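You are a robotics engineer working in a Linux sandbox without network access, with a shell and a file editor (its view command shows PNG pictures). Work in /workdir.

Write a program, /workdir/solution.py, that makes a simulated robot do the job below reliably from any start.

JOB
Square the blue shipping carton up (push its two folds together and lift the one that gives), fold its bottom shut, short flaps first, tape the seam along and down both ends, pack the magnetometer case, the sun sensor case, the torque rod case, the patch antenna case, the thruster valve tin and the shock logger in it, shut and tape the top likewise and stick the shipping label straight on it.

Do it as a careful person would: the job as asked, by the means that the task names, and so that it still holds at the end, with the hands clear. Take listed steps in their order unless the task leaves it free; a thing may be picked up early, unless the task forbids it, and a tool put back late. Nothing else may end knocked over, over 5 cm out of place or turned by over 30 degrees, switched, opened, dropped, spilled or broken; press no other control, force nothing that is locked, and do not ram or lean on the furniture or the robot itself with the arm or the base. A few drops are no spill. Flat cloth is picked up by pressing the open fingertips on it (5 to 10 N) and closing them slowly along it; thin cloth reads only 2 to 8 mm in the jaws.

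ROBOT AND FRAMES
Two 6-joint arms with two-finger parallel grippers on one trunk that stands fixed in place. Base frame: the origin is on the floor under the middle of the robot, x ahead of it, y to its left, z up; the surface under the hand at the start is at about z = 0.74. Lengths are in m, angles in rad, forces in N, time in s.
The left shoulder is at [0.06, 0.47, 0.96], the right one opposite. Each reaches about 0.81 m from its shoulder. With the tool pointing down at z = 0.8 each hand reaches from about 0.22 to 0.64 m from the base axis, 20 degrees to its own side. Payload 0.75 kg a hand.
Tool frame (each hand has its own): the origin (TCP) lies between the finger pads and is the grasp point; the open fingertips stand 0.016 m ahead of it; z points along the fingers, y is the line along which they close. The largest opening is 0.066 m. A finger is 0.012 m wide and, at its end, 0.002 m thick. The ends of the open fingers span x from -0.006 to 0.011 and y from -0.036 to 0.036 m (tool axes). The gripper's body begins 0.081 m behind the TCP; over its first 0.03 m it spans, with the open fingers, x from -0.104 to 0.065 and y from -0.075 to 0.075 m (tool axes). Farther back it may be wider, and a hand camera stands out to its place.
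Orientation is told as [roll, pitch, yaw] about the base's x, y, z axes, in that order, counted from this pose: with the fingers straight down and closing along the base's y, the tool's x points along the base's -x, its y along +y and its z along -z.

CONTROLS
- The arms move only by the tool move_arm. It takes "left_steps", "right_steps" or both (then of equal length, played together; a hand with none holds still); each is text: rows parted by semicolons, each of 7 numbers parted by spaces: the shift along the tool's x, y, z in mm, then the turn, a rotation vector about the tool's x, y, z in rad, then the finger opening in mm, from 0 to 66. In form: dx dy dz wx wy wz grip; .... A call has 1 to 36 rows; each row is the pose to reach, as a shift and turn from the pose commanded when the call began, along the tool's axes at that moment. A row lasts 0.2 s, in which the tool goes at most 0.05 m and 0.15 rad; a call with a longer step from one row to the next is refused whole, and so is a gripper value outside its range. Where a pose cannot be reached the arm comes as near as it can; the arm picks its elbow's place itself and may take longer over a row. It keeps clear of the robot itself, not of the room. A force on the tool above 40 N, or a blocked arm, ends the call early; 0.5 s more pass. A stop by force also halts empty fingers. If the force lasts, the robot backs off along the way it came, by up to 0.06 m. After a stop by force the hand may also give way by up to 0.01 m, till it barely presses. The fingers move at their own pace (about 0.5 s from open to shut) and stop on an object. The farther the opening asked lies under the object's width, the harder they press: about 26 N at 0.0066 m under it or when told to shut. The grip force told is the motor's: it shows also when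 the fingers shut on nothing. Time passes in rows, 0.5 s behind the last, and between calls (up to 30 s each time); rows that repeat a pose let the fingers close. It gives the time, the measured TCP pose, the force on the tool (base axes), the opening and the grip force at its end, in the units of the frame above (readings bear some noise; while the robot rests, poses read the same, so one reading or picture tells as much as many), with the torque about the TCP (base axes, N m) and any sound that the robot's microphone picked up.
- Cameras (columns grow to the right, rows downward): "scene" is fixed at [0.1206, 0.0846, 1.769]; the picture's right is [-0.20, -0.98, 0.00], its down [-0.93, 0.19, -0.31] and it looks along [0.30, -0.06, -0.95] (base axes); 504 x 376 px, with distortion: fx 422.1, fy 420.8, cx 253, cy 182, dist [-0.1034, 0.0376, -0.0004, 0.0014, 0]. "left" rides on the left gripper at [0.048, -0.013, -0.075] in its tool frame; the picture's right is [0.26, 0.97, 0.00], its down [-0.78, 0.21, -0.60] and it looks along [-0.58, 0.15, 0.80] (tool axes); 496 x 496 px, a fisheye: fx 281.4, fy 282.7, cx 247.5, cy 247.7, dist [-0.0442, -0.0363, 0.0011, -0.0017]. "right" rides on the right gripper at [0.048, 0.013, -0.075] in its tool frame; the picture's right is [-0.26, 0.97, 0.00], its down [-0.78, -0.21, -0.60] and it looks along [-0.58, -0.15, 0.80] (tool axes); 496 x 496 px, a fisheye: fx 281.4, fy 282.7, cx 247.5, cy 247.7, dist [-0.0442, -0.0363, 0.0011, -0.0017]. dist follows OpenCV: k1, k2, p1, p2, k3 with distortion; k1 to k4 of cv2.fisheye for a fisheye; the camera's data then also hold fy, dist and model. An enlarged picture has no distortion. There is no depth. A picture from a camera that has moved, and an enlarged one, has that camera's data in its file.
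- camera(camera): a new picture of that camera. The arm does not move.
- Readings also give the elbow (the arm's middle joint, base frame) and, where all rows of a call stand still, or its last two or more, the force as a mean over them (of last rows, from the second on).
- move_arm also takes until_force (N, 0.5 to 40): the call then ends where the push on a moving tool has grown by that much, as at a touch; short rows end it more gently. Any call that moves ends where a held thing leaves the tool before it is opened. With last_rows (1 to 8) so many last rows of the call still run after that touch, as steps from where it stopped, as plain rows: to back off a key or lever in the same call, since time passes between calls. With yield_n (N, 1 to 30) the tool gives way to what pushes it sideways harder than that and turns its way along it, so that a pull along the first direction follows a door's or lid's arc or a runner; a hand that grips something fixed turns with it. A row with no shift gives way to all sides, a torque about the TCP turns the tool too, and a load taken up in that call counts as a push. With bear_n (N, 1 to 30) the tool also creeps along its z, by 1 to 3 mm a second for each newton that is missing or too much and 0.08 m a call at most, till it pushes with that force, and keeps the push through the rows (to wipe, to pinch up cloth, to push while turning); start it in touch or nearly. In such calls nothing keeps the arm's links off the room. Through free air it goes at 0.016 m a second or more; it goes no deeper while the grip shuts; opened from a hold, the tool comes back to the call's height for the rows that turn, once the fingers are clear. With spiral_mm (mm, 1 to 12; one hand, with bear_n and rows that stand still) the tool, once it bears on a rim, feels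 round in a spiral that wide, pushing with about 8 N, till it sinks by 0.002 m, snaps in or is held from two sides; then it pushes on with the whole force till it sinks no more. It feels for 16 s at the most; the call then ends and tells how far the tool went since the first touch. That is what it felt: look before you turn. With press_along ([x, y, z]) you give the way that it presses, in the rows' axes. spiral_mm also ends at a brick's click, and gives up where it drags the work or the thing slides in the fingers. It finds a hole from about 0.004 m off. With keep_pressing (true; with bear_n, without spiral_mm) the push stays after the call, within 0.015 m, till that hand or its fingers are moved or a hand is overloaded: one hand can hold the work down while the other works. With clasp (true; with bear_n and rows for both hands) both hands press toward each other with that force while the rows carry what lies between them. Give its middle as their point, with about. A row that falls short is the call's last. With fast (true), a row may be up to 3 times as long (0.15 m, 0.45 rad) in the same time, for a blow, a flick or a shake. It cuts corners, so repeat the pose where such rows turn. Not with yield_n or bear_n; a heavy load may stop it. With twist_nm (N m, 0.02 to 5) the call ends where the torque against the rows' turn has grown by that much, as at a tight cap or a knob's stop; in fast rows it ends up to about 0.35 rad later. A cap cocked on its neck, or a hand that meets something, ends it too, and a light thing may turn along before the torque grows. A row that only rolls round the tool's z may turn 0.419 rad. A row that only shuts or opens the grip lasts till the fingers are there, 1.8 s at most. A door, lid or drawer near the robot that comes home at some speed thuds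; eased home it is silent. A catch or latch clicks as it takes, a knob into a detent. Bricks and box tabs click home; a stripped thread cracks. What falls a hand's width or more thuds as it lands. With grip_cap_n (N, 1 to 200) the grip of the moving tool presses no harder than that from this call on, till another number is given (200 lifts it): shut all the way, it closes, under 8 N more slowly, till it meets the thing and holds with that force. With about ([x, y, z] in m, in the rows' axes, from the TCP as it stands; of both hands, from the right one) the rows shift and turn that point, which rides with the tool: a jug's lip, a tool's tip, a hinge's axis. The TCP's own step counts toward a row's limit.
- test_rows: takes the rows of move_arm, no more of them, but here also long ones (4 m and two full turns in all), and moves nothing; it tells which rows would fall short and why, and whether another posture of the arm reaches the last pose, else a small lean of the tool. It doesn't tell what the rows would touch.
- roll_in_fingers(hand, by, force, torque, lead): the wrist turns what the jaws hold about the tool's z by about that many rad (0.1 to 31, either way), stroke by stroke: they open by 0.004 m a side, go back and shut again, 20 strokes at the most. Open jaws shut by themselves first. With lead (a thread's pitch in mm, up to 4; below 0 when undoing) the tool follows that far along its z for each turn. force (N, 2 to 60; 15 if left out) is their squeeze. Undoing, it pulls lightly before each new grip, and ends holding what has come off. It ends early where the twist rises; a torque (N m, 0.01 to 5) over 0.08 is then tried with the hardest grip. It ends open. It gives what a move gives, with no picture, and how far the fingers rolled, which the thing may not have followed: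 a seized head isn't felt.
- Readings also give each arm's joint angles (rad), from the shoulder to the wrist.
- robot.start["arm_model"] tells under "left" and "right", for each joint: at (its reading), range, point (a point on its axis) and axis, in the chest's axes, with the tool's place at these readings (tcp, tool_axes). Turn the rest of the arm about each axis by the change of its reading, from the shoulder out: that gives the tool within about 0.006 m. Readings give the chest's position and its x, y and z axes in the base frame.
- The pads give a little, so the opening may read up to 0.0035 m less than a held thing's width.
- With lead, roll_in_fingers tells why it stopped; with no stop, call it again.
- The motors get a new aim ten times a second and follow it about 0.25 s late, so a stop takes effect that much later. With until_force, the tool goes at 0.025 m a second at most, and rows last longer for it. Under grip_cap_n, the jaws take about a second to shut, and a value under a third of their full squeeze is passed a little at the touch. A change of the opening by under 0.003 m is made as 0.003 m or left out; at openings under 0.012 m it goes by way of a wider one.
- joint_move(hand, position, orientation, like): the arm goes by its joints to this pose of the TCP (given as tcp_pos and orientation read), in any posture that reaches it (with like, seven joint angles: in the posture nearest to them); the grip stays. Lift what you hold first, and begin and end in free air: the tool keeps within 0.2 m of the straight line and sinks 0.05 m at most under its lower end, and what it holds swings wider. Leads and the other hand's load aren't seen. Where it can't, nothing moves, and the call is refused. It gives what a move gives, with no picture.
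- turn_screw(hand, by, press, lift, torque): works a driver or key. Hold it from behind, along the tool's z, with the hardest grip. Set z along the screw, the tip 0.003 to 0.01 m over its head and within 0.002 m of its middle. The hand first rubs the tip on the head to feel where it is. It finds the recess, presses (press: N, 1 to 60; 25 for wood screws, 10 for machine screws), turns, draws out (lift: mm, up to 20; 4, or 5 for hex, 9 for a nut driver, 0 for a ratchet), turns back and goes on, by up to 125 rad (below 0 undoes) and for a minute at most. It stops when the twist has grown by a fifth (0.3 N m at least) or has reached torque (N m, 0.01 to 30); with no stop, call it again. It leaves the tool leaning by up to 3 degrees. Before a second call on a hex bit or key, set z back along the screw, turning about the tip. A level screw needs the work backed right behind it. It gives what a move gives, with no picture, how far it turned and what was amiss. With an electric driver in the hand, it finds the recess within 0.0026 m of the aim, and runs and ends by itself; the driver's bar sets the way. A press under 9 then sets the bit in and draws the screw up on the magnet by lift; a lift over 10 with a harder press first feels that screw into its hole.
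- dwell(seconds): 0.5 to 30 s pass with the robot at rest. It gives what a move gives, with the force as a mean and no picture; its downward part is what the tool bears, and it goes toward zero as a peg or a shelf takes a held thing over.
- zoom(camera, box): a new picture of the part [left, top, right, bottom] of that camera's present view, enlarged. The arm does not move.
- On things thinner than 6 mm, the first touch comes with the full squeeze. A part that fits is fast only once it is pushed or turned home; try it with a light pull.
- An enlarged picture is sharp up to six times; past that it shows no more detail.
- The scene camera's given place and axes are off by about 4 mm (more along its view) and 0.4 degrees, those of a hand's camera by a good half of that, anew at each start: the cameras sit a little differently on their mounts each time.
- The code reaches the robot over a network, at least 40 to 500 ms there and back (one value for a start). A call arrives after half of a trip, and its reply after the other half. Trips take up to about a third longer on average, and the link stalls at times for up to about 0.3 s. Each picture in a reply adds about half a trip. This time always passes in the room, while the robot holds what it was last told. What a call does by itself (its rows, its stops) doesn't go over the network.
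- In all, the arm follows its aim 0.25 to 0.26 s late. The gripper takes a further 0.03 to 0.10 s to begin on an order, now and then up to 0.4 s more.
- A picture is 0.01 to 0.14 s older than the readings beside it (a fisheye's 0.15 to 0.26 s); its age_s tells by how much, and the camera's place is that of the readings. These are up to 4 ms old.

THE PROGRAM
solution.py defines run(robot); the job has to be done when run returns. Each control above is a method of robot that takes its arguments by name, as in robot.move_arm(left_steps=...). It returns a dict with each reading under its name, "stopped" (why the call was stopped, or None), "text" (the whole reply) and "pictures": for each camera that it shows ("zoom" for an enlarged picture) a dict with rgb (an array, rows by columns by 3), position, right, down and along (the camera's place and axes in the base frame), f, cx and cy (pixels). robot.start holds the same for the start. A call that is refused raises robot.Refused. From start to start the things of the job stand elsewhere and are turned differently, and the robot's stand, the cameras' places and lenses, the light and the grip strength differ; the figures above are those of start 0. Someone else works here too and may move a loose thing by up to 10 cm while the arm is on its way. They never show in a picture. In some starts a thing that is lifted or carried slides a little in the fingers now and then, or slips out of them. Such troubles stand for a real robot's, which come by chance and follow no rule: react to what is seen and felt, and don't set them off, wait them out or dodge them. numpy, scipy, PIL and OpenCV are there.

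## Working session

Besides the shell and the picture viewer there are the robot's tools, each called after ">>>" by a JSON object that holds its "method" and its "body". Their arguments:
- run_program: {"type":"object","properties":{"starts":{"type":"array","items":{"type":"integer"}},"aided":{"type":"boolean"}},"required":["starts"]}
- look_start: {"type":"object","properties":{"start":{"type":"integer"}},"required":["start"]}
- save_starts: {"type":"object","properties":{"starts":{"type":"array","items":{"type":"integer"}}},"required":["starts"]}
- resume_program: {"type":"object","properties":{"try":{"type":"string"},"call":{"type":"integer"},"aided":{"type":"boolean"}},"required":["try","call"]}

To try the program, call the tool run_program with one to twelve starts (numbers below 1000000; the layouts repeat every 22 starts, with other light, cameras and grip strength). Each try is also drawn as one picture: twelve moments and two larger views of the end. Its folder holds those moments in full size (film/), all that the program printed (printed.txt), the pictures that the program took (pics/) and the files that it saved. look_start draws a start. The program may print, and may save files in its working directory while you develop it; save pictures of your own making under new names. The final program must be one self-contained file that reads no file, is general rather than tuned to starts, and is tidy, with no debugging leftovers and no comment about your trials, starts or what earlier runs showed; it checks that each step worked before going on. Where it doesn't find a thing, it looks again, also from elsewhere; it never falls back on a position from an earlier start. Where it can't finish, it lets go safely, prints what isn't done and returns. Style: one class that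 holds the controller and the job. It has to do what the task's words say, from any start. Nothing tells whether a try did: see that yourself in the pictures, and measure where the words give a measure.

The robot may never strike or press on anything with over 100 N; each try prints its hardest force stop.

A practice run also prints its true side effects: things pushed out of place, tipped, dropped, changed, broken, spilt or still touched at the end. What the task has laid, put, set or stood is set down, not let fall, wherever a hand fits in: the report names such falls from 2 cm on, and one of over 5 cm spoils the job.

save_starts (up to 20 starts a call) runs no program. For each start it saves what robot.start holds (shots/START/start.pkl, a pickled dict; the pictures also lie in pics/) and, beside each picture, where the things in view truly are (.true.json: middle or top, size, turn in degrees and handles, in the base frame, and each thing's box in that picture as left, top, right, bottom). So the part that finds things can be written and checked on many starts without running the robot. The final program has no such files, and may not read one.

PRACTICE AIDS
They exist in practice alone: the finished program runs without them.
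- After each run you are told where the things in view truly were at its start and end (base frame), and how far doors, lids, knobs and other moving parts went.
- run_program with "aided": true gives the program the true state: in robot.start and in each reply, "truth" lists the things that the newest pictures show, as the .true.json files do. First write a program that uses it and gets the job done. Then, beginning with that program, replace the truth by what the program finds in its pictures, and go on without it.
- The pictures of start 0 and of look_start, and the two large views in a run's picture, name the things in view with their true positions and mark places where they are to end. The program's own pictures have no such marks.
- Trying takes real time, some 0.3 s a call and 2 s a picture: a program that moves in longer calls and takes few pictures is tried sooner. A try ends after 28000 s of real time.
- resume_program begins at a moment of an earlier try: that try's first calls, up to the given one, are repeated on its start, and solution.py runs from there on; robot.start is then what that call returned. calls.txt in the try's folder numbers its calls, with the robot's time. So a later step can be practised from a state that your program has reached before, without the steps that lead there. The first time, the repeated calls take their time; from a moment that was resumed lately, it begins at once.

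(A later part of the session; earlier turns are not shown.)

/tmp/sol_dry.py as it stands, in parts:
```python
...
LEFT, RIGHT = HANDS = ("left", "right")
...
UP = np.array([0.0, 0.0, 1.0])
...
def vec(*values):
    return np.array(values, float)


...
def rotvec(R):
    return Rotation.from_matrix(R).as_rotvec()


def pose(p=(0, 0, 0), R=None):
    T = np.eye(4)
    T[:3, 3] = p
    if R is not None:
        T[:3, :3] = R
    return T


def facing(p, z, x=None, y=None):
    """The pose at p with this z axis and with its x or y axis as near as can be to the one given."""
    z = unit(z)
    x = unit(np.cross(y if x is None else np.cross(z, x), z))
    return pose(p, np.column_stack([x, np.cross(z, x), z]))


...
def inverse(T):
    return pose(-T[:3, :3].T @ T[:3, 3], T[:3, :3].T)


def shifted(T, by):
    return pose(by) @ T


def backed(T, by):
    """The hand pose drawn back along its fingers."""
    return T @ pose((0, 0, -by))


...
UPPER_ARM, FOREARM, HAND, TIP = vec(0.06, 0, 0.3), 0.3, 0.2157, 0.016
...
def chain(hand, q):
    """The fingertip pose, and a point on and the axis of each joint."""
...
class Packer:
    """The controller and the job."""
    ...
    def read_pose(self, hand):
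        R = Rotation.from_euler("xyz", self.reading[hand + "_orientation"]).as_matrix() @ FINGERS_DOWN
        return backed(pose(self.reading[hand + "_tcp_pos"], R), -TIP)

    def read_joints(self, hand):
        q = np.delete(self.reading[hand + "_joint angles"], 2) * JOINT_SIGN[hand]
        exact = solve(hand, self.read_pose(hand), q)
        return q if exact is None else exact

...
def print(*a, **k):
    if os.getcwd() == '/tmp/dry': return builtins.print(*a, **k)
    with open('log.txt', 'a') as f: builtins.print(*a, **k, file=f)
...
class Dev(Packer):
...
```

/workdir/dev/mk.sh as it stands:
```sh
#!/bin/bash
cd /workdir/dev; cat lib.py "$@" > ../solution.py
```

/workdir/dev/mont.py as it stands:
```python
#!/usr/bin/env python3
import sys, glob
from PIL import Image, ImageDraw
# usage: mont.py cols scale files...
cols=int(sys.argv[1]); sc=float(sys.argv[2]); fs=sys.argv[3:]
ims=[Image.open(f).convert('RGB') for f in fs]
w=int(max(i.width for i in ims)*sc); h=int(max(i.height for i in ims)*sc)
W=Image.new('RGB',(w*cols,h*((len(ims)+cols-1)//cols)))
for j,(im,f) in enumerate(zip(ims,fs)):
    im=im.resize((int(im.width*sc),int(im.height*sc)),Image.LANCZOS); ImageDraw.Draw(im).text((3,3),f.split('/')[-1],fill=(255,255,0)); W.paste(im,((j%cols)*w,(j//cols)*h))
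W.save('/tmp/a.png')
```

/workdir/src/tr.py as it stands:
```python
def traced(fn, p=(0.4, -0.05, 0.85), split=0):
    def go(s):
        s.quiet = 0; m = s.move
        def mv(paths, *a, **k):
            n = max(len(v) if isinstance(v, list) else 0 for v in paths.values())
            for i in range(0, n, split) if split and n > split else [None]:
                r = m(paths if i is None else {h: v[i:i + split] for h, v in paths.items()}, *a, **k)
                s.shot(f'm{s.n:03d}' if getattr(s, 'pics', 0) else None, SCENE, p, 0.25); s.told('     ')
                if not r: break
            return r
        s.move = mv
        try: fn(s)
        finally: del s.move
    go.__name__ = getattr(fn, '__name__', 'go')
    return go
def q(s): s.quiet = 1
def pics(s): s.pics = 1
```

```bash
cd /workdir/runs/096_start9; grep -n "slipped" log.txt; n=$(grep -n "slipped" log.txt | head -1 | cut -d: -f1); sed -n "$((n-45)),$((n+6))p" log.txt | cut -c1-230; ls film; tail -5 printed.txt
```

```text
190:Mishap: the tape gun slipped out of the right hand.
      <182 rip>
[182] t=440 mv | l [ 0.312 -0.117  0.932] e[  7 -10  47] F[ 0  1 25] g65.5 | r [ 0.577 -0.362  0.991] e[ 4 -9 -2] F[ 5 -5 -8] g22.0/33
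[185] t=458 mv | l [ 0.312 -0.117  0.932] e[  7 -10  47] F[ 3 -2 23] g65.9 | r [ 0.49  -0.272  1.137] e[ 1 -1  0] F[ 8  1 -1] g22.0/32
[186] t=460 mv | l [ 0.312 -0.117  0.932] e[  7 -10  47] F[ 3 -3 24] g65.9 | r [ 0.475 -0.257  1.145] e[ 1 -1  1] F[ 7  2 -1] g21.6/32
  [188] fit tape right 0.77 [ 0.476 -0.273  1.099] 137.8  [ 0.2  0.1 -0.   0.3 -1.  -0.4]
[189] t=463 mv | l [ 0.312 -0.117  0.932] e[  8 -10  47] F[ 2 -3 23] g65.9 | r [ 0.474 -0.257  1.144] e[1 0 5] F[ 2  2 -2] g21.6/32
[190] t=464 mv | l [ 0.312 -0.117  0.932] e[  8 -10  47] F[ 2 -3 23] g65.9 | r [ 0.474 -0.257  1.127] e[1 0 2] F[ 6  2 -2] g21.6/33
[191] t=466 mv | l [ 0.312 -0.117  0.932] e[  8 -10  47] F[ 3 -3 23] g65.9 | r [ 0.474 -0.257  1.125] e[1 0 3] F[7 2 0] g21.6/32
[192] t=467 mv | l [ 0.313 -0.117  0.932] e[  8 -10  47] F[ 4 -4 23] g65.9 | r [ 0.475 -0.257  1.125] e[2 0 5] F[6 2 1] g21.6/32
[193] t=468 mv | l [ 0.313 -0.117  0.932] e[  8 -10  47] F[ 5 -5 22] g65.9 | r [ 0.474 -0.257  1.125] e[1 0 8] F[6 1 3] g21.6/32
      <194 rip>
[194] t=469 mv | l [ 0.314 -0.117  0.932] e[ 9 -9 47] F[ 5 -5 21] g65.9 | r [ 0.474 -0.257  1.124] e[ 2  0 10] F[7 1 3] g21.6/32
[195] t=470 mv | l [ 0.315 -0.117  0.932] e[10 -9 47] F[ 4 -4 22] g65.9 | r [ 0.474 -0.257  1.123] e[ 2  0 13] F[6 2 5] g21.6/33
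[196] t=471 mv | l [ 0.315 -0.117  0.932] e[10 -9 47] F[ 4 -4 23] g65.9 | r [ 0.474 -0.257  1.123] e[ 2  0 16] F[6 1 8] g21.6/32
      <197 rip, rip, rip, rip>
[197] t=477 mv | l [ 0.315 -0.117  0.931] e[10 -9 47] F[ 4 -2 23] g65.9 | r [ 0.406 -0.193  1.126] e[ 1 -1 21] F[5 1 9] g21.6/33
[198] t=484 mv | l [ 0.367 -0.08   0.971] e[0 1 0] F[  6 -10   1] g40.0 | r [ 0.405 -0.192  1.126] e[ 0  0 21] F[3 1 8] g21.6/32
[199] t=486 mv | l [ 0.365 -0.078  0.928] e[ 2 -3 28] F[-2  5 21] g39.2 | r [ 0.405 -0.192  1.125] e[ 0  0 20] F[2 0 6] g21.6/33
      <200 rip, rip, rip, rip, rip, rip>
      <201 rip>
[202] t=510 mv | l [ 0.364 -0.078  0.928] e[ 1 -4 28] F[-2  2 18] g39.2 | r [0.159 0.048 1.101] e[-1  1 -1] F[ 1 -2 -4] g21.6/32
[203] t=517 mv | l [ 0.364 -0.078  0.928] e[ 2 -4 28] F[-2  4 17] g39.2 | r [0.122 0.084 0.993] e[ 0  1 -2] F[  4 -12  -4] g21.6/32
  [205] fit tape right 0.65 [0.147 0.044 0.996] -46.5  [ 0.2  0.1  0.   0.3 -1.  -0.4]
[206] t=521 mv | l [ 0.364 -0.078  0.928] e[ 2 -4 28] F[-2  3 17] g39.2 | r [0.128 0.079 0.993] e[ 0  1 -3] F[-3 13 -6] g21.6/32
[207] t=523 mv | l [ 0.364 -0.078  0.928] e[ 2 -4 28] F[-2  3 18] g39.2 | r [0.137 0.07  0.992] e[ 0  2 -4] F[-3 13 -5] g21.6/32
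[208] t=524 mv | l [ 0.364 -0.079  0.928] e[ 2 -4 28] F[-1  1 17] g39.2 | r [0.138 0.069 0.993] e[-2  2 -3] F[-4 14 -6] g21.6/32
      <209 rip>
[209] t=525 mv | l [ 0.364 -0.079  0.928] e[ 2 -4 28] F[-1  2 18] g39.2 | r [0.138 0.068 0.994] e[-4  3 -1] F[-5 14 -4] g21.6/32
[210] t=526 mv | l [ 0.364 -0.078  0.928] e[ 2 -4 28] F[-1  2 16] g39.2 | r [0.139 0.066 0.995] e[-6  4 -1] F[-6 14 -5] g21.6/32
[211] t=527 mv | l [ 0.365 -0.078  0.928] e[ 3 -4 28] F[ 0  0 17] g39.2 | r [0.139 0.065 0.995] e[-7  5 -1] F[-7 15 -5] g21.6/33
      <212 rip, rip>
[212] t=531 mv | l [ 0.366 -0.078  0.928] e[ 4 -4 28] F[ 0  0 16] g39.2 | r [0.141 0.061 0.951] e[-8  3 -2] F[-6  6 -1] g22.0/33
[213] t=538 mv | l [ 0.366 -0.078  0.928] e[ 4 -4 28] F[ 0  2 17] g39.2 | r [0.161 0.048 1.026] e[-2  3  0] F[-1  4 -6] g22.0/33
      <214 snap>
[214] t=542 mv | l [ 0.366 -0.078  0.928] e[ 4 -4 28] F[ 0  1 17] g39.2 | r [0.176 0.03  1.162] e[-2  1 -1] F[ 0 -5 -8] g22.0/33
[215] t=543 mv | l [ 0.396 -0.047  0.988] e[2 3 0] F[ 0  0 -4] g40.0 | r [0.176 0.03  1.162] e[-2  1  0] F[ 1 -5 -8] g22.0/33
  easiest reach the tape gun T {'r': (0.52, [-0.1, 0.2, 2.1, 0.0, 0.9, 2.8])}
  easiest swing the tape gun [[0.38, -0.47, 1.01], 62, 1] {'r': (0.54, [0.0, 0.5, 1.2, -0.1, 1.8, 2.9])}
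  easiest hold the carton [0.04, 50] {'l': (0.99, [-1.3, 0.6, 1.2, 0.4, 0.8, -0.7])}
[218] t=561 mv | l [0.149 0.609 1.044] e[-1 -2  1] F[1 1 1] g40.0 | r [ 0.527 -0.308  1.15 ] e[2 0 0] F[-7  0 -9] g22.0/33
  [219] fit carton scene 0.88 [ 0.355 -0.148  0.876] 135.0 [92. 90. 90. 90. 90.] 
 truth ([0.294, -0.212, 0.876], -45.0, 90) lbf=91 fbf=90 lw=92 ltf=0 bbf=90 ftf=1 bw=88 btf=2 rbf=90 rtf=-0 rw=92
checkpoint s5 call 220
== 6 put the tape gun down
[221] t=565 STOP stopped in row 10 (right hand): the held thing left the tool; the commanded pose is now the measured | l [0.149 0.609 1.043] e[-1 -2  0] F[1 1 2] g40.0 | r [ 0.42  -0.426  1.052] e[-52  53 101] F[ 0  0 -1] g0.0/26
Mishap: the tape gun slipped out of the right hand.
  easiest reach the tape gun T {'r': (0.47, [-0.1, 0.2, 2.1, -0.0, 0.9, 2.8])}
  easiest swing the tape gun [[0.38, -0.47, 1.01], 72, 1] {'r': (0.47, [0.0, 0.4, 1.3, -0.1, 1.7, 2.9])}
 truth ([0.294, -0.212, 0.876], -45.0, 90) lbf=91 fbf=90 lw=92 ltf=0 bbf=90 ftf=1 bw=88 btf=2 rbf=90 rtf=-0 rw=92
checkpoint s6 call 224
NOTE 0.35,-0.15,135 e0.60
== 7 turn the carton over
00_0s.png
01_28s.png
02_55s.png
03_79s.png
04_109s.png
05_148s.png
06_200s.png
07_257s.png
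08_335s.png
09_423s.png
10_538s.png
11_665s.png
```

```bash
cd /workdir/runs/096_start9; python3 /workdir/dev/mont.py 2 1 f0260_tape.png f0271_tape.png f0279_tape.png f0284_tape.png; ls; cat printed.txt | tail -5; grep -n "^22[01]" calls.txt | cut -c1-300
```

```text
calls.txt
f0006_carton.png
f0009_magnetometer.png
f0010_sun.png
f0011_torque.png
f0012_patch.png
f0013_thruster.png
f0014_shock.png
f0016_tape.png
f0017_shipping.png
f0020_carton.png
f0023_carton.png
f0026_carton.png
f0029_carton.png
f0033_carton.png
f0036_carton.png
f0039_carton.png
f0042_carton.png
f0044_sun.png
f0047_sun.png
f0058_sun.png
f0059_carton.png
f0063_carton.png
f0065_carton.png
f0076_carton.png
f0080_carton.png
f0082_carton.png
f0093_carton.png
f0094_magnetometer.png
f0094_patch.png
f0094_shock.png
f0094_sun.png
f0094_tape.png
f0094_thruster.png
f0094_torque.png
f0095_magnetometer.png
f0099_carton.png
f0101_carton.png
f0112_carton.png
f0113_carton.png
f0117_carton.png
f0119_carton.png
f0126_carton.png
f0127_magnetometer.png
f0127_patch.png
f0127_shock.png
f0127_sun.png
f0127_tape.png
f0127_thruster.png
f0127_torque.png
f0128_magnetometer.png
f0132_carton.png
f0134_carton.png
f0144_carton.png
f0148_carton.png
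f0150_carton.png
f0156_carton.png
f0157_tape.png
f0160_tape.png
f0169_tape.png
f0175_tape.png
f0188_tape.png
f0205_tape.png
f0219_carton.png
f0226_magnetometer.png
f0226_patch.png
f0226_shock.png
f0226_sun.png
f0226_tape.png
f0226_thruster.png
f0226_torque.png
f0227_thruster.png
f0228_tape.png
f0230_tape.png
f0232_tape.png
f0239_tape.png
f0240_tape.png
f0241_tape.png
f0242_tape.png
f0247_tape.png
f0252_tape.png
f0254_tape.png
f0256_tape.png
f0258_magnetometer.png
f0258_patch.png
f0258_shock.png
f0258_sun.png
f0258_tape.png
f0258_thruster.png
f0258_torque.png
f0259_magnetometer.png
f0260_tape.png
f0262_tape.png
f0264_tape.png
f0271_tape.png
f0272_tape.png
f0273_tape.png
f0274_tape.png
f0279_tape.png
f0284_tape.png
f0286_tape.png
f0288_tape.png
f0290_magnetometer.png
f0290_patch.png
f0290_shock.png
f0290_sun.png
f0290_tape.png
f0290_thruster.png
f0290_torque.png
f0291_magnetometer.png
f0292_thruster.png
f0293_tape.png
f0295_tape.png
f0297_tape.png
f0304_tape.png
f0305_tape.png
f0306_tape.png
f0307_tape.png
f0312_tape.png
f0317_tape.png
f0319_tape.png
f0321_tape.png
film
film.png
log.txt
p06.png
pics
printed.txt
s0.pkl
s1.pkl
s2.pkl
s3.pkl
s4.pkl
s5.pkl
s6.pkl
solution.py
220:220 561.5 s zoom
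221:221 564.8 s move_arm
```

View /workdir/runs/096_start9/film/11_665s.png

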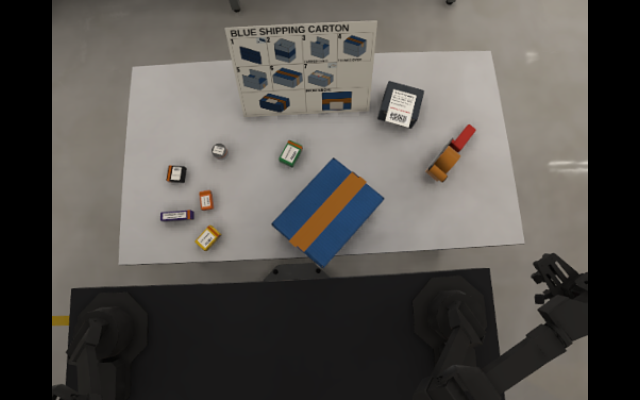

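```bash
cd /workdir/runs/096_start2; grep -n "^\[18[0-9]\]\|^\[19[0-9]\]\|^\[20[0-9]\]\|^\[21[0-2]\]\|<18[0-9]\|<19[0-9]\|<20[0-9]" log.txt | sed 's/| l [^|]*//' | cut -c1-200 | sed -n 1,44p; grep -n "easiest swing\|easiest reach" log.txt | head -4
```

```text
149:      <180 rip>
150:[180] t=444 mv | r [ 0.458 -0.16   1.126] e[ 0  1 10] F[5 3 2] g21.7/32
151:      <181 rip, rip, rip, rip>
152:[181] t=450 mv | r [ 0.378 -0.113  1.129] e[ 2  0 16] F[6 3 4] g21.7/32
153:[182] t=455 mv | r [ 0.377 -0.112  1.129] e[ 0  1 16] F[4 2 3] g21.7/32
154:[183] t=458 mv | r [ 0.377 -0.113  1.128] e[ 0  1 16] F[3 3 1] g21.7/32
155:      <184 rip, rip, rip, rip, rip, rip>
156:      <185 rip>
157:[186] t=478 mv | r [0.081 0.058 1.098] e[-1  1 -1] F[ 2 -7 -7] g21.7/32
158:[187] t=484 mv | r [0.05  0.076 1.02 ] e[16 -9 40] F[ 4 -7 -4] g21.7/32
160:[190] t=487 mv | r [0.059 0.072 1.019] e[19 -9 39] F[-4  9 -5] g21.7/32
161:[191] t=489 mv | r [0.066 0.065 1.016] e[14 -9 36] F[-8  9 -4] g21.7/32
162:      <192 rip>
163:[192] t=490 mv | r [0.066 0.064 1.016] e[12 -9 36] F[-7 10 -5] g21.7/32
164:[193] t=491 mv | r [0.067 0.063 1.016] e[10 -9 35] F[-8 10 -6] g21.7/32
165:      <194 rip, rip>
166:[194] t=494 mv | r [0.067 0.064 0.971] e[ 6 -5 34] F[-2  0 -2] g21.8/33
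167:[196] t=504 mv | r [0.11  0.043 1.053] e[ 26 -12  30] F[-2  0 -7] g21.8/33
168:      <197 snap>
169:[197] t=507 mv | r [0.155 0.016 1.183] e[ 51 -29  23] F[ 0  1 -8] g21.8/32
170:[198] t=508 mv | r [0.155 0.016 1.184] e[ 52 -29  24] F[ 0  0 -7] g21.8/33
174:      <200 rip>
175:[201] t=525 mv | r [ 0.559 -0.216  1.091] e[ 39 -18 -59] F[-6 -1  1] g22.1/33
186:      <207 snap>
187:[208] t=539 mv | r [ 0.477 -0.37   0.878] e[  3   1 -74] F[1 0 2] g21.5/33
30:  easiest reach the folds [0, 28, 0, 0, 0, 0] {'l': (0.99, [-0.4, 0.6, 1.7, -0.6, 0.9, 0.3])}
31:  easiest reach the folds [0, 28, 0, 0, 0, 0] {'r': (0.99, [0.5, 0.2, 2.3, 0.9, 0.5, -0.0])}
44:  easiest reach the folds [0, 28, 0, 0.107, 0, 1] {'l': (0.99, [-0.4, 0.6, 1.7, -0.6, 0.9, 0.2])}
45:  easiest reach the folds [0, 28, 0, 0.107, 0, 1] {'r': (0.99, [0.6, 0.2, 2.2, 0.7, 0.6, 0.3])}
```

```bash
cd /workdir; cp solution.py /tmp/last_solution.py; cat > solution.py <<'E'
def run(robot):
    for k, v in robot.start.items():
        if k not in ('pictures', 'truth', 'arm_model'): print(k, v)
E
grep -n "^18[5-8] " runs/096_start2/calls.txt; grep -rl "short" runs/*/printed.txt runs/*/log.txt 2>/dev/null | head; grep -rh "fall.* short\|fell short\|as near\|out of reach" runs/*/printed.txt runs/*/log.txt 2>/dev/null | cut -c1-400 | head -5
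```

```text
185:185 473.4 s move_arm
186:186 478.2 s move_arm
187:187 483.5 s move_arm
188:188 484.6 s dwell
runs/022_start2/printed.txt
runs/066_start0/log.txt
runs/096_start2/log.txt
runs/096_start9/log.txt
    if margin(q) < 0.02: raise RuntimeError(f'out of reach {h} {w[0]} {q}')
RuntimeError: out of reach right [ 0.588 -0.355  0.945] None
0.0 right hand would fall short: row 7, 8, 9, 10, 11, 12, 13 (row 7: the arm would meet the robot's body; short by 0.004 m and 0.0 rad; no clear posture reaches the last pose from here)
0.12 right hand would fall short: row 7, 8, 9, 10, 11, 12, 13 (row 7: the arm would meet the robot's body; short by 0.004 m and 0.0 rad; no clear posture reaches the last pose from here)
0.16 right hand would fall short: row 7, 8, 9, 10, 11, 12, 13 (row 7: the arm would meet the robot's body; short by 0.004 m and 0.0 rad; no clear posture reaches the last pose from here)
```

>>> {"method": "resume_program", "body": {"try": "096_start2", "call": 187}}

```text
start 2: the program ran to its end; ended at 484 s after 0 calls; force stops 1, the hardest at 44 N; side effects: ship carton left is still touched; ship carton back bottom is still touched; ship gun is still touched; picture: runs/097_start2/film.png
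truly, at the start (base frame, m): blue shipping carton middle [0.418, 0.073, 0.742], turned -103.0 degrees; magnetometer case middle [0.372, 0.307, 0.754], turned 64.0 degrees; blue shipping carton inside top [0.374, 0.083, 0.828], turned -103.0 degrees; sun sensor case middle [0.615, 0.26, 0.753], turned -177.0 degrees; torque rod case middle [0.668, 0.43, 0.754], turned -19.0 degrees; patch antenna case middle [0.534, 0.288, 0.751], turned 175.0 degrees; thruster valve tin middle [0.454, 0.323, 0.756], turned -95.0 degrees; shock logger middle [0.411, 0.509, 0.75], turned -163.0 degrees; shipping label middle [0.696, -0.345, 0.815], turned -66.0 degrees; blue shipping carton back bottom flap middle [0.288, -0.072, 0.752], turned to 0.0 degrees (shut 90.0, open 0.0); blue shipping carton back wall middle [0.38, -0.093, 0.752], turned to 178.0 degrees (shut 90.0, open 0.0); blue shipping carton front bottom flap middle [0.326, 0.094, 0.742], turned to 0.0 degrees (shut 90.0, open 0.0); blue shipping carton left bottom flap middle [0.338, 0.127, 0.749], turned to 0.0 degrees (shut 90.0, open 0.0); blue shipping carton back top flap middle [0.471, -0.114, 0.752], turned to 0.0 degrees (shut 90.0, open 0.0); blue shipping carton left wall middle [0.426, 0.107, 0.749], turned to 2.0 degrees (shut 90.0, open 0.0); blue shipping carton front top flap middle [0.509, 0.052, 0.742], turned to 0.0 degrees (shut 90.0, open 0.0)
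truly, at the end (base frame, m): blue shipping carton middle [0.28, -0.162, 0.876], turned -29.0 degrees; magnetometer case middle [0.372, 0.307, 0.754], turned 64.0 degrees; blue shipping carton inside top [0.322, -0.086, 0.921], turned -29.0 degrees; sun sensor case middle [0.615, 0.26, 0.753], turned -177.0 degrees; torque rod case middle [0.668, 0.43, 0.754], turned -19.0 degrees; patch antenna case middle [0.534, 0.288, 0.751], turned 175.0 degrees; thruster valve tin middle [0.454, 0.323, 0.756], turned -95.0 degrees; shock logger middle [0.411, 0.509, 0.75], turned -163.0 degrees; shipping label middle [0.696, -0.345, 0.815], turned -66.0 degrees; blue shipping carton back bottom flap middle [0.338, -0.045, 0.927], turned to 90.3 degrees (shut 90.0, open 0.0); blue shipping carton back wall middle [0.359, -0.007, 0.876], turned to 87.9 degrees (shut 90.0, open 0.0); red tape gun middle [0.085, 0.044, 1.017], turned -29.0 degrees; blue shipping carton left bottom flap middle [0.252, -0.045, 0.923], turned to 90.0 degrees (shut 90.0, open 0.0); blue shipping carton right bottom flap middle [0.388, -0.124, 0.923], turned to 90.0 degrees (shut 90.0, open 0.0); blue shipping carton front bottom flap middle [0.301, -0.124, 0.927], turned to 90.2 degrees (shut 90.0, open 0.0); blue shipping carton left wall middle [0.213, -0.025, 0.876], turned to 92.1 degrees (shut 90.0, open 0.0)
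truly, parts that move: blue shipping carton back bottom flap turns from 90 (shut) to 0 (open) degrees: 0 at the start, -1 to 90.3 on the way, 90.3 at the end; blue shipping carton back wall turns from 90 (shut) to 0 (open) degrees: 178 at the start, 45 to 178 on the way, 87.9 at the end; blue shipping carton front bottom flap turns from 90 (shut) to 0 (open) degrees: 0 at the start, 0 to 90.3 on the way, 90.2 at the end; blue shipping carton left bottom flap turns from 90 (shut) to 0 (open) degrees: 0 at the start, 0 to 148.3 on the way, 90 at the end; blue shipping carton back top flap turns from 90 (shut) to 0 (open) degrees: 0 at the start, -1.5 to 1.3 on the way, -1.5 at the end; blue shipping carton left wall turns from 90 (shut) to 0 (open) degrees: 2 at the start, 2 to 135 on the way, 92.1 at the end; blue shipping carton front top flap turns from 90 (shut) to 0 (open) degrees: 0 at the start, 0 to 2.6 on the way, 0.5 at the end; blue shipping carton left top flap turns from 90 (shut) to 0 (open) degrees: 0 at the start, 0 to 0 on the way, 0 at the end
stopped None
text time: 483.5
left_tcp_pos: [0.3518, -0.0205, 0.9308]
left_orientation: [-0.03, 0.639, 1.154]
left_force: [-2.0, 3.5, 16.9]
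left_ft_torque: [-0.14, -0.06, -0.07]
left_finger_gap: 0.0394
left_grip_force: 0.1
left_joint angles: [0.848, 0.597, 0.0, 1.258, 0.651, 1.059, 1.751]
left_elbow: [0.204, 0.3071, 1.1749]
right_tcp_pos: [0.0268, 0.0762, 1.0222]
right_orientation: [-1.286, -0.258, 1.839]
right_force: [4.0, -7.1, -3.7]
right_ft_torque: [0.13, 0.39, 0.09]
right_finger_gap: 0.0217
right_grip_force: 32.3
right_joint angles: [1.99, 0.691, 0.0, 1.138, -1.285, 1.573, 0.536]
right_elbow: [-0.0361, -0.253, 1.1528]
right hand out of reach, approached as far as the arm can: row 23 (row 23: the arm would meet the robot's body; short by 0.005 m and 0.017 rad)
right joints allow a turn about the tool's z of: [2.443, -3.491]
chest position: [-0.0003, 0.0001, 0.9602]
chest axes: [[1.0, 0.0, 0.0003], [0.0, 1.0, -0.0001], [-0.0003, 0.0001, 1.0]]
stops so far: 1, the hardest at 44 N
time 483.5
left_tcp_pos [0.3518, -0.0205, 0.9308]
left_orientation [-0.03, 0.639, 1.154]
left_force [-2.0, 3.5, 16.9]
left_ft_torque [-0.14, -0.06, -0.07]
left_finger_gap 0.0394
left_grip_force 0.1
left_joint angles [0.848, 0.597, 0.0, 1.258, 0.651, 1.059, 1.751]
left_elbow [0.204, 0.3071, 1.1749]
right_tcp_pos [0.0268, 0.0762, 1.0222]
right_orientation [-1.286, -0.258, 1.839]
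right_force [4.0, -7.1, -3.7]
right_ft_torque [0.13, 0.39, 0.09]
right_finger_gap 0.0217
right_grip_force 32.3
right_joint angles [1.99, 0.691, 0.0, 1.138, -1.285, 1.573, 0.536]
right_elbow [-0.0361, -0.253, 1.1528]
right hand out of reach, approached as far as the arm can row 23 (row 23: the arm would meet the robot's body; short by 0.005 m and 0.017 rad)
right joints allow a turn about the tool's z of [2.443, -3.491]
chest position [-0.0003, 0.0001, 0.9602]
chest axes [[1.0, 0.0, 0.0003], [0.0, 1.0, -0.0001], [-0.0003, 0.0001, 1.0]]
stops so far 1, the hardest at 44 N
```

```bash
cd /workdir/src; cat mk.sh; cat > z.py <<'E'
def run(robot):
    s = Dev(robot, True)
    T0 = backed(Packer.read_pose(s, RIGHT), TIP)
    q = Packer.read_joints(s, RIGHT); print('hand', np.round(T0, 3), 'points', chain(RIGHT, q)[1])
    def test(poses):
        rows = []
        for T in poses:
            st = inverse(T0) @ T
            rows.append(' '.join('%.4f' % n for n in [*st[:3, 3] * 1000, *rotvec(st[:3, :3]), 20]))
        t = robot.test_rows(right_steps='; '.join(rows))['text']
        m = re.search(r'\(row (\d+): ([^;]*);', t)
        return (int(m.group(1)), m.group(2)[-16:]) if m else None
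    up = shifted(T0, UP * 0.12)
    for name, d in (('-z', (0, 0, -1)), ('-x', (-1, 0, 0)), ('+y', (0, 1, 0)), ('-y', (0, -1, 0)), ('+x', (1, 0, 0))):
        print(name, test([shifted(T0, vec(*d) * 0.004 * k) for k in range(1, 30)]))
    for x in (-0.1, -0.05, 0, 0.05, 0.1, 0.15, 0.2):
        o = []
        for y in (-0.25, -0.15, -0.05, 0.05):
            P = facing((x, y, 1.1), -UP, y=(-1, 0, 0))
            r = test([up, P] + [shifted(P, -UP * 0.01 * k) for k in range(1, 31)])
            o.append(r and (round(1.1 - 0.01 * (r[0] - 2), 2), r[1]))
        print(x, o)
    for dx in (-0.1, -0.05, 0, 0.05, 0.1, 0.15):
        o = []
        for dy in (-0.15, -0.1, -0.05, 0):
            P = shifted(T0, vec(dx, dy, 0.12))
            r = test([up, P] + [shifted(P, -UP * 0.01 * k) for k in range(1, 31)])
            o.append(r and (round(P[2, 3] - 0.01 * (r[0] - 2), 2), r[1]))
        print('as is', dx, o)
E
./mk.sh z.py
```

```text
#!/bin/bash
cd /workdir/src; cat [0-8][0-9]_*.py dev.py tr.py "$@" > ../solution.py
```

>>> {"method": "resume_program", "body": {"try": "096_start2", "call": 187}}

```text
start 2: the program ran to its end; ended at 492 s after 57 calls; force stops 0; side effects: ship carton left is still touched; ship carton back bottom is still touched; ship gun is still touched; picture: runs/098_start2/film.png
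truly, at the start (base frame, m): blue shipping carton middle [0.418, 0.073, 0.742], turned -103.0 degrees; magnetometer case middle [0.372, 0.307, 0.754], turned 64.0 degrees; blue shipping carton inside top [0.374, 0.083, 0.828], turned -103.0 degrees; sun sensor case middle [0.615, 0.26, 0.753], turned -177.0 degrees; torque rod case middle [0.668, 0.43, 0.754], turned -19.0 degrees; patch antenna case middle [0.534, 0.288, 0.751], turned 175.0 degrees; thruster valve tin middle [0.454, 0.323, 0.756], turned -95.0 degrees; shock logger middle [0.411, 0.509, 0.75], turned -163.0 degrees; shipping label middle [0.696, -0.345, 0.815], turned -66.0 degrees; blue shipping carton back bottom flap middle [0.288, -0.072, 0.752], turned to 0.0 degrees (shut 90.0, open 0.0); blue shipping carton back wall middle [0.38, -0.093, 0.752], turned to 178.0 degrees (shut 90.0, open 0.0); blue shipping carton front bottom flap middle [0.326, 0.094, 0.742], turned to 0.0 degrees (shut 90.0, open 0.0); blue shipping carton left bottom flap middle [0.338, 0.127, 0.749], turned to 0.0 degrees (shut 90.0, open 0.0); blue shipping carton back top flap middle [0.471, -0.114, 0.752], turned to 0.0 degrees (shut 90.0, open 0.0); blue shipping carton left wall middle [0.426, 0.107, 0.749], turned to 2.0 degrees (shut 90.0, open 0.0); blue shipping carton front top flap middle [0.509, 0.052, 0.742], turned to 0.0 degrees (shut 90.0, open 0.0)
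truly, at the end (base frame, m): blue shipping carton middle [0.28, -0.162, 0.876], turned -29.0 degrees; magnetometer case middle [0.372, 0.307, 0.754], turned 64.0 degrees; blue shipping carton inside top [0.322, -0.086, 0.921], turned -29.0 degrees; sun sensor case middle [0.615, 0.26, 0.753], turned -177.0 degrees; torque rod case middle [0.668, 0.43, 0.754], turned -19.0 degrees; patch antenna case middle [0.534, 0.288, 0.751], turned 175.0 degrees; thruster valve tin middle [0.454, 0.323, 0.756], turned -95.0 degrees; shock logger middle [0.411, 0.509, 0.75], turned -163.0 degrees; shipping label middle [0.696, -0.345, 0.815], turned -66.0 degrees; blue shipping carton back bottom flap middle [0.338, -0.045, 0.927], turned to 90.3 degrees (shut 90.0, open 0.0); blue shipping carton back wall middle [0.359, -0.007, 0.876], turned to 87.9 degrees (shut 90.0, open 0.0); red tape gun middle [0.084, 0.044, 1.018], turned -29.0 degrees; blue shipping carton left bottom flap middle [0.252, -0.045, 0.923], turned to 90.0 degrees (shut 90.0, open 0.0); blue shipping carton right bottom flap middle [0.388, -0.124, 0.923], turned to 90.0 degrees (shut 90.0, open 0.0); blue shipping carton front bottom flap middle [0.301, -0.124, 0.927], turned to 90.2 degrees (shut 90.0, open 0.0); blue shipping carton left wall middle [0.213, -0.025, 0.876], turned to 92.1 degrees (shut 90.0, open 0.0)
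truly, parts that move: blue shipping carton back bottom flap turns from 90 (shut) to 0 (open) degrees: 0 at the start, 0 to 90.3 on the way, 90.3 at the end; blue shipping carton back wall turns from 90 (shut) to 0 (open) degrees: 178 at the start, 87.9 to 178 on the way, 87.9 at the end; blue shipping carton front bottom flap turns from 90 (shut) to 0 (open) degrees: 0 at the start, 0 to 90.2 on the way, 90.2 at the end; blue shipping carton left bottom flap turns from 90 (shut) to 0 (open) degrees: 0 at the start, 0 to 90 on the way, 90 at the end; blue shipping carton back top flap turns from 90 (shut) to 0 (open) degrees: 0 at the start, 0 to 0 on the way, 0 at the end; blue shipping carton left wall turns from 90 (shut) to 0 (open) degrees: 2 at the start, 2 to 92.1 on the way, 92.1 at the end; blue shipping carton front top flap turns from 90 (shut) to 0 (open) degrees: 0 at the start, 0 to 0 on the way, 0 at the end; blue shipping carton right bottom flap turns from 90 (shut) to 0 (open) degrees: 90 at the start, 90 to 90 on the way, 90 at the end
```

```bash
cd /workdir; cat runs/098_start2/log.txt
```

```text
hand [[ 0.256 -0.336  0.906  0.027]
 [-0.932  0.162  0.323  0.076]
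 [-0.255 -0.928 -0.272  1.022]
 [ 0.     0.     0.     1.   ]] points [[ 0.06  -0.47   0.96 ]
 [ 0.06  -0.47   0.96 ]
 [-0.036 -0.253  1.153]
 [-0.154  0.012  1.076]
 [-0.154  0.012  1.076]
 [-0.154  0.012  1.076]]
-z None
-x (1, "the robot's body")
+y (19, 'at the shoulder)')
-y (1, "the robot's body")
+x None
-0.1 [(1.11, "the robot's body"), (1.11, "the robot's body"), (1.11, "the robot's body"), (1.11, "the robot's body")]
-0.05 [(1.11, "the robot's body"), (1.11, "the robot's body"), (1.11, "the robot's body"), (1.11, "the robot's body")]
0 [(1.11, "the robot's body"), (1.11, "the robot's body"), (1.11, "the robot's body"), (1.11, "the robot's body")]
0.05 [(1.11, "the robot's body"), (1.11, "the robot's body"), (1.11, "the robot's body"), (1.11, "the robot's body")]
0.1 [(1.11, "the robot's body"), (1.11, "the robot's body"), (1.11, "the robot's body"), (1.11, "the robot's body")]
0.15 [(1.11, "the robot's body"), (1.11, "the robot's body"), (1.11, "the robot's body"), (1.11, "the robot's body")]
0.2 [(1.11, "the robot's body"), (1.11, "the robot's body"), (1.11, "the robot's body"), (1.11, "the robot's body")]
as is -0.1 [(np.float64(1.15), "the robot's body"), (np.float64(1.15), "the robot's body"), (np.float64(1.15), "the robot's body"), (np.float64(1.15), "the robot's body")]
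as is -0.05 [(np.float64(1.15), "the robot's body"), (np.float64(1.15), "the robot's body"), (np.float64(1.15), "the robot's body"), (np.float64(1.15), "the robot's body")]
as is 0 [(np.float64(1.15), "the robot's body"), (np.float64(1.15), "the robot's body"), (np.float64(1.15), "the robot's body"), (np.float64(1.15), "the robot's body")]
as is 0.05 [(np.float64(1.15), "the robot's body"), (np.float64(1.15), "the robot's body"), (np.float64(1.15), "the robot's body"), (np.float64(1.15), "the robot's body")]
as is 0.1 [(np.float64(1.15), "the robot's body"), (np.float64(1.15), "the robot's body"), (np.float64(1.15), "the robot's body"), (np.float64(1.15), "the robot's body")]
as is 0.15 [(np.float64(1.15), "the robot's body"), (np.float64(1.15), "the robot's body"), (np.float64(1.15), "the robot's body"), (np.float64(1.15), "the robot's body")]
```

```bash
cd /workdir/src; python3 - <<'E'
s = open('z.py').read()
i = s.index("    up = shifted")
s = s[:i] + '''    out = shifted(T0, vec(0.15, 0, 0))
    W = vec(-0.154, 0.012, 1.076)
    for R, tag in ((T0[:3, :3], 'as is'), (facing((0, 0, 0), (0.5, 0, -1), y=(0, 1, 0))[:3, :3], 'down'), (facing((0, 0, 0), (1, 0, 0), x=(0, -1, 0))[:3, :3], 'level')):
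      for z in (1.0, 1.08, 1.2, 1.3) if tag == 'as is' else (1.2,):
        o = []
        for y in (-0.25, -0.2, -0.15, -0.1, -0.05, 0, 0.04):
            P = pose(vec(0, y, z) + R[:, 2] * (HAND - TIP), R)
            r = test([out, shifted(out, UP * 0.1), P] + [shifted(P, vec(-0.01 * k, 0, 0)) for k in range(1, 33)])
            o.append(r and (round(-0.01 * (r[0] - 3), 2), r[1][-5:]))
        print(tag, z, o)
'''
open('z.py', 'w').write(s)
E
./mk.sh z.py
```

```text
(no output)
```

>>> {"method": "resume_program", "body": {"try": "096_start2", "call": 187}}

```text
start 2: the program ran to its end; ended at 490 s after 42 calls; force stops 0; side effects: ship carton left is still touched; ship carton back bottom is still touched; ship gun is still touched; picture: runs/099_start2/film.png
truly, at the start (base frame, m): blue shipping carton middle [0.418, 0.073, 0.742], turned -103.0 degrees; magnetometer case middle [0.372, 0.307, 0.754], turned 64.0 degrees; blue shipping carton inside top [0.374, 0.083, 0.828], turned -103.0 degrees; sun sensor case middle [0.615, 0.26, 0.753], turned -177.0 degrees; torque rod case middle [0.668, 0.43, 0.754], turned -19.0 degrees; patch antenna case middle [0.534, 0.288, 0.751], turned 175.0 degrees; thruster valve tin middle [0.454, 0.323, 0.756], turned -95.0 degrees; shock logger middle [0.411, 0.509, 0.75], turned -163.0 degrees; shipping label middle [0.696, -0.345, 0.815], turned -66.0 degrees; blue shipping carton back bottom flap middle [0.288, -0.072, 0.752], turned to 0.0 degrees (shut 90.0, open 0.0); blue shipping carton back wall middle [0.38, -0.093, 0.752], turned to 178.0 degrees (shut 90.0, open 0.0); blue shipping carton front bottom flap middle [0.326, 0.094, 0.742], turned to 0.0 degrees (shut 90.0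, open 0.0); blue shipping carton left bottom flap middle [0.338, 0.127, 0.749], turned to 0.0 degrees (shut 90.0, open 0.0); blue shipping carton back top flap middle [0.471, -0.114, 0.752], turned to 0.0 degrees (shut 90.0, open 0.0); blue shipping carton left wall middle [0.426, 0.107, 0.749], turned to 2.0 degrees (shut 90.0, open 0.0); blue shipping carton front top flap middle [0.509, 0.052, 0.742], turned to 0.0 degrees (shut 90.0, open 0.0)
truly, at the end (base frame, m): blue shipping carton middle [0.28, -0.162, 0.876], turned -29.0 degrees; magnetometer case middle [0.372, 0.307, 0.754], turned 64.0 degrees; blue shipping carton inside top [0.322, -0.086, 0.921], turned -29.0 degrees; sun sensor case middle [0.615, 0.26, 0.753], turned -177.0 degrees; torque rod case middle [0.668, 0.43, 0.754], turned -19.0 degrees; patch antenna case middle [0.534, 0.288, 0.751], turned 175.0 degrees; thruster valve tin middle [0.454, 0.323, 0.756], turned -95.0 degrees; shock logger middle [0.411, 0.509, 0.75], turned -163.0 degrees; shipping label middle [0.696, -0.345, 0.815], turned -66.0 degrees; blue shipping carton back bottom flap middle [0.338, -0.045, 0.927], turned to 90.3 degrees (shut 90.0, open 0.0); blue shipping carton back wall middle [0.359, -0.007, 0.876], turned to 87.9 degrees (shut 90.0, open 0.0); red tape gun middle [0.084, 0.044, 1.018], turned -29.0 degrees; blue shipping carton left bottom flap middle [0.252, -0.045, 0.923], turned to 90.0 degrees (shut 90.0, open 0.0); blue shipping carton right bottom flap middle [0.388, -0.124, 0.923], turned to 90.0 degrees (shut 90.0, open 0.0); blue shipping carton front bottom flap middle [0.301, -0.124, 0.927], turned to 90.2 degrees (shut 90.0, open 0.0); blue shipping carton left wall middle [0.213, -0.025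, 0.876], turned to 92.1 degrees (shut 90.0, open 0.0)
truly, parts that move: blue shipping carton back bottom flap turns from 90 (shut) to 0 (open) degrees: 0 at the start, 0 to 90.3 on the way, 90.3 at the end; blue shipping carton back wall turns from 90 (shut) to 0 (open) degrees: 178 at the start, 87.9 to 178 on the way, 87.9 at the end; blue shipping carton front bottom flap turns from 90 (shut) to 0 (open) degrees: 0 at the start, 0 to 90.2 on the way, 90.2 at the end; blue shipping carton left bottom flap turns from 90 (shut) to 0 (open) degrees: 0 at the start, 0 to 90 on the way, 90 at the end; blue shipping carton back top flap turns from 90 (shut) to 0 (open) degrees: 0 at the start, 0 to 0 on the way, 0 at the end; blue shipping carton left wall turns from 90 (shut) to 0 (open) degrees: 2 at the start, 2 to 92.1 on the way, 92.1 at the end; blue shipping carton front top flap turns from 90 (shut) to 0 (open) degrees: 0 at the start, 0 to 0 on the way, 0 at the end; blue shipping carton right bottom flap turns from 90 (shut) to 0 (open) degrees: 90 at the start, 90 to 90 on the way, 90 at the end
```

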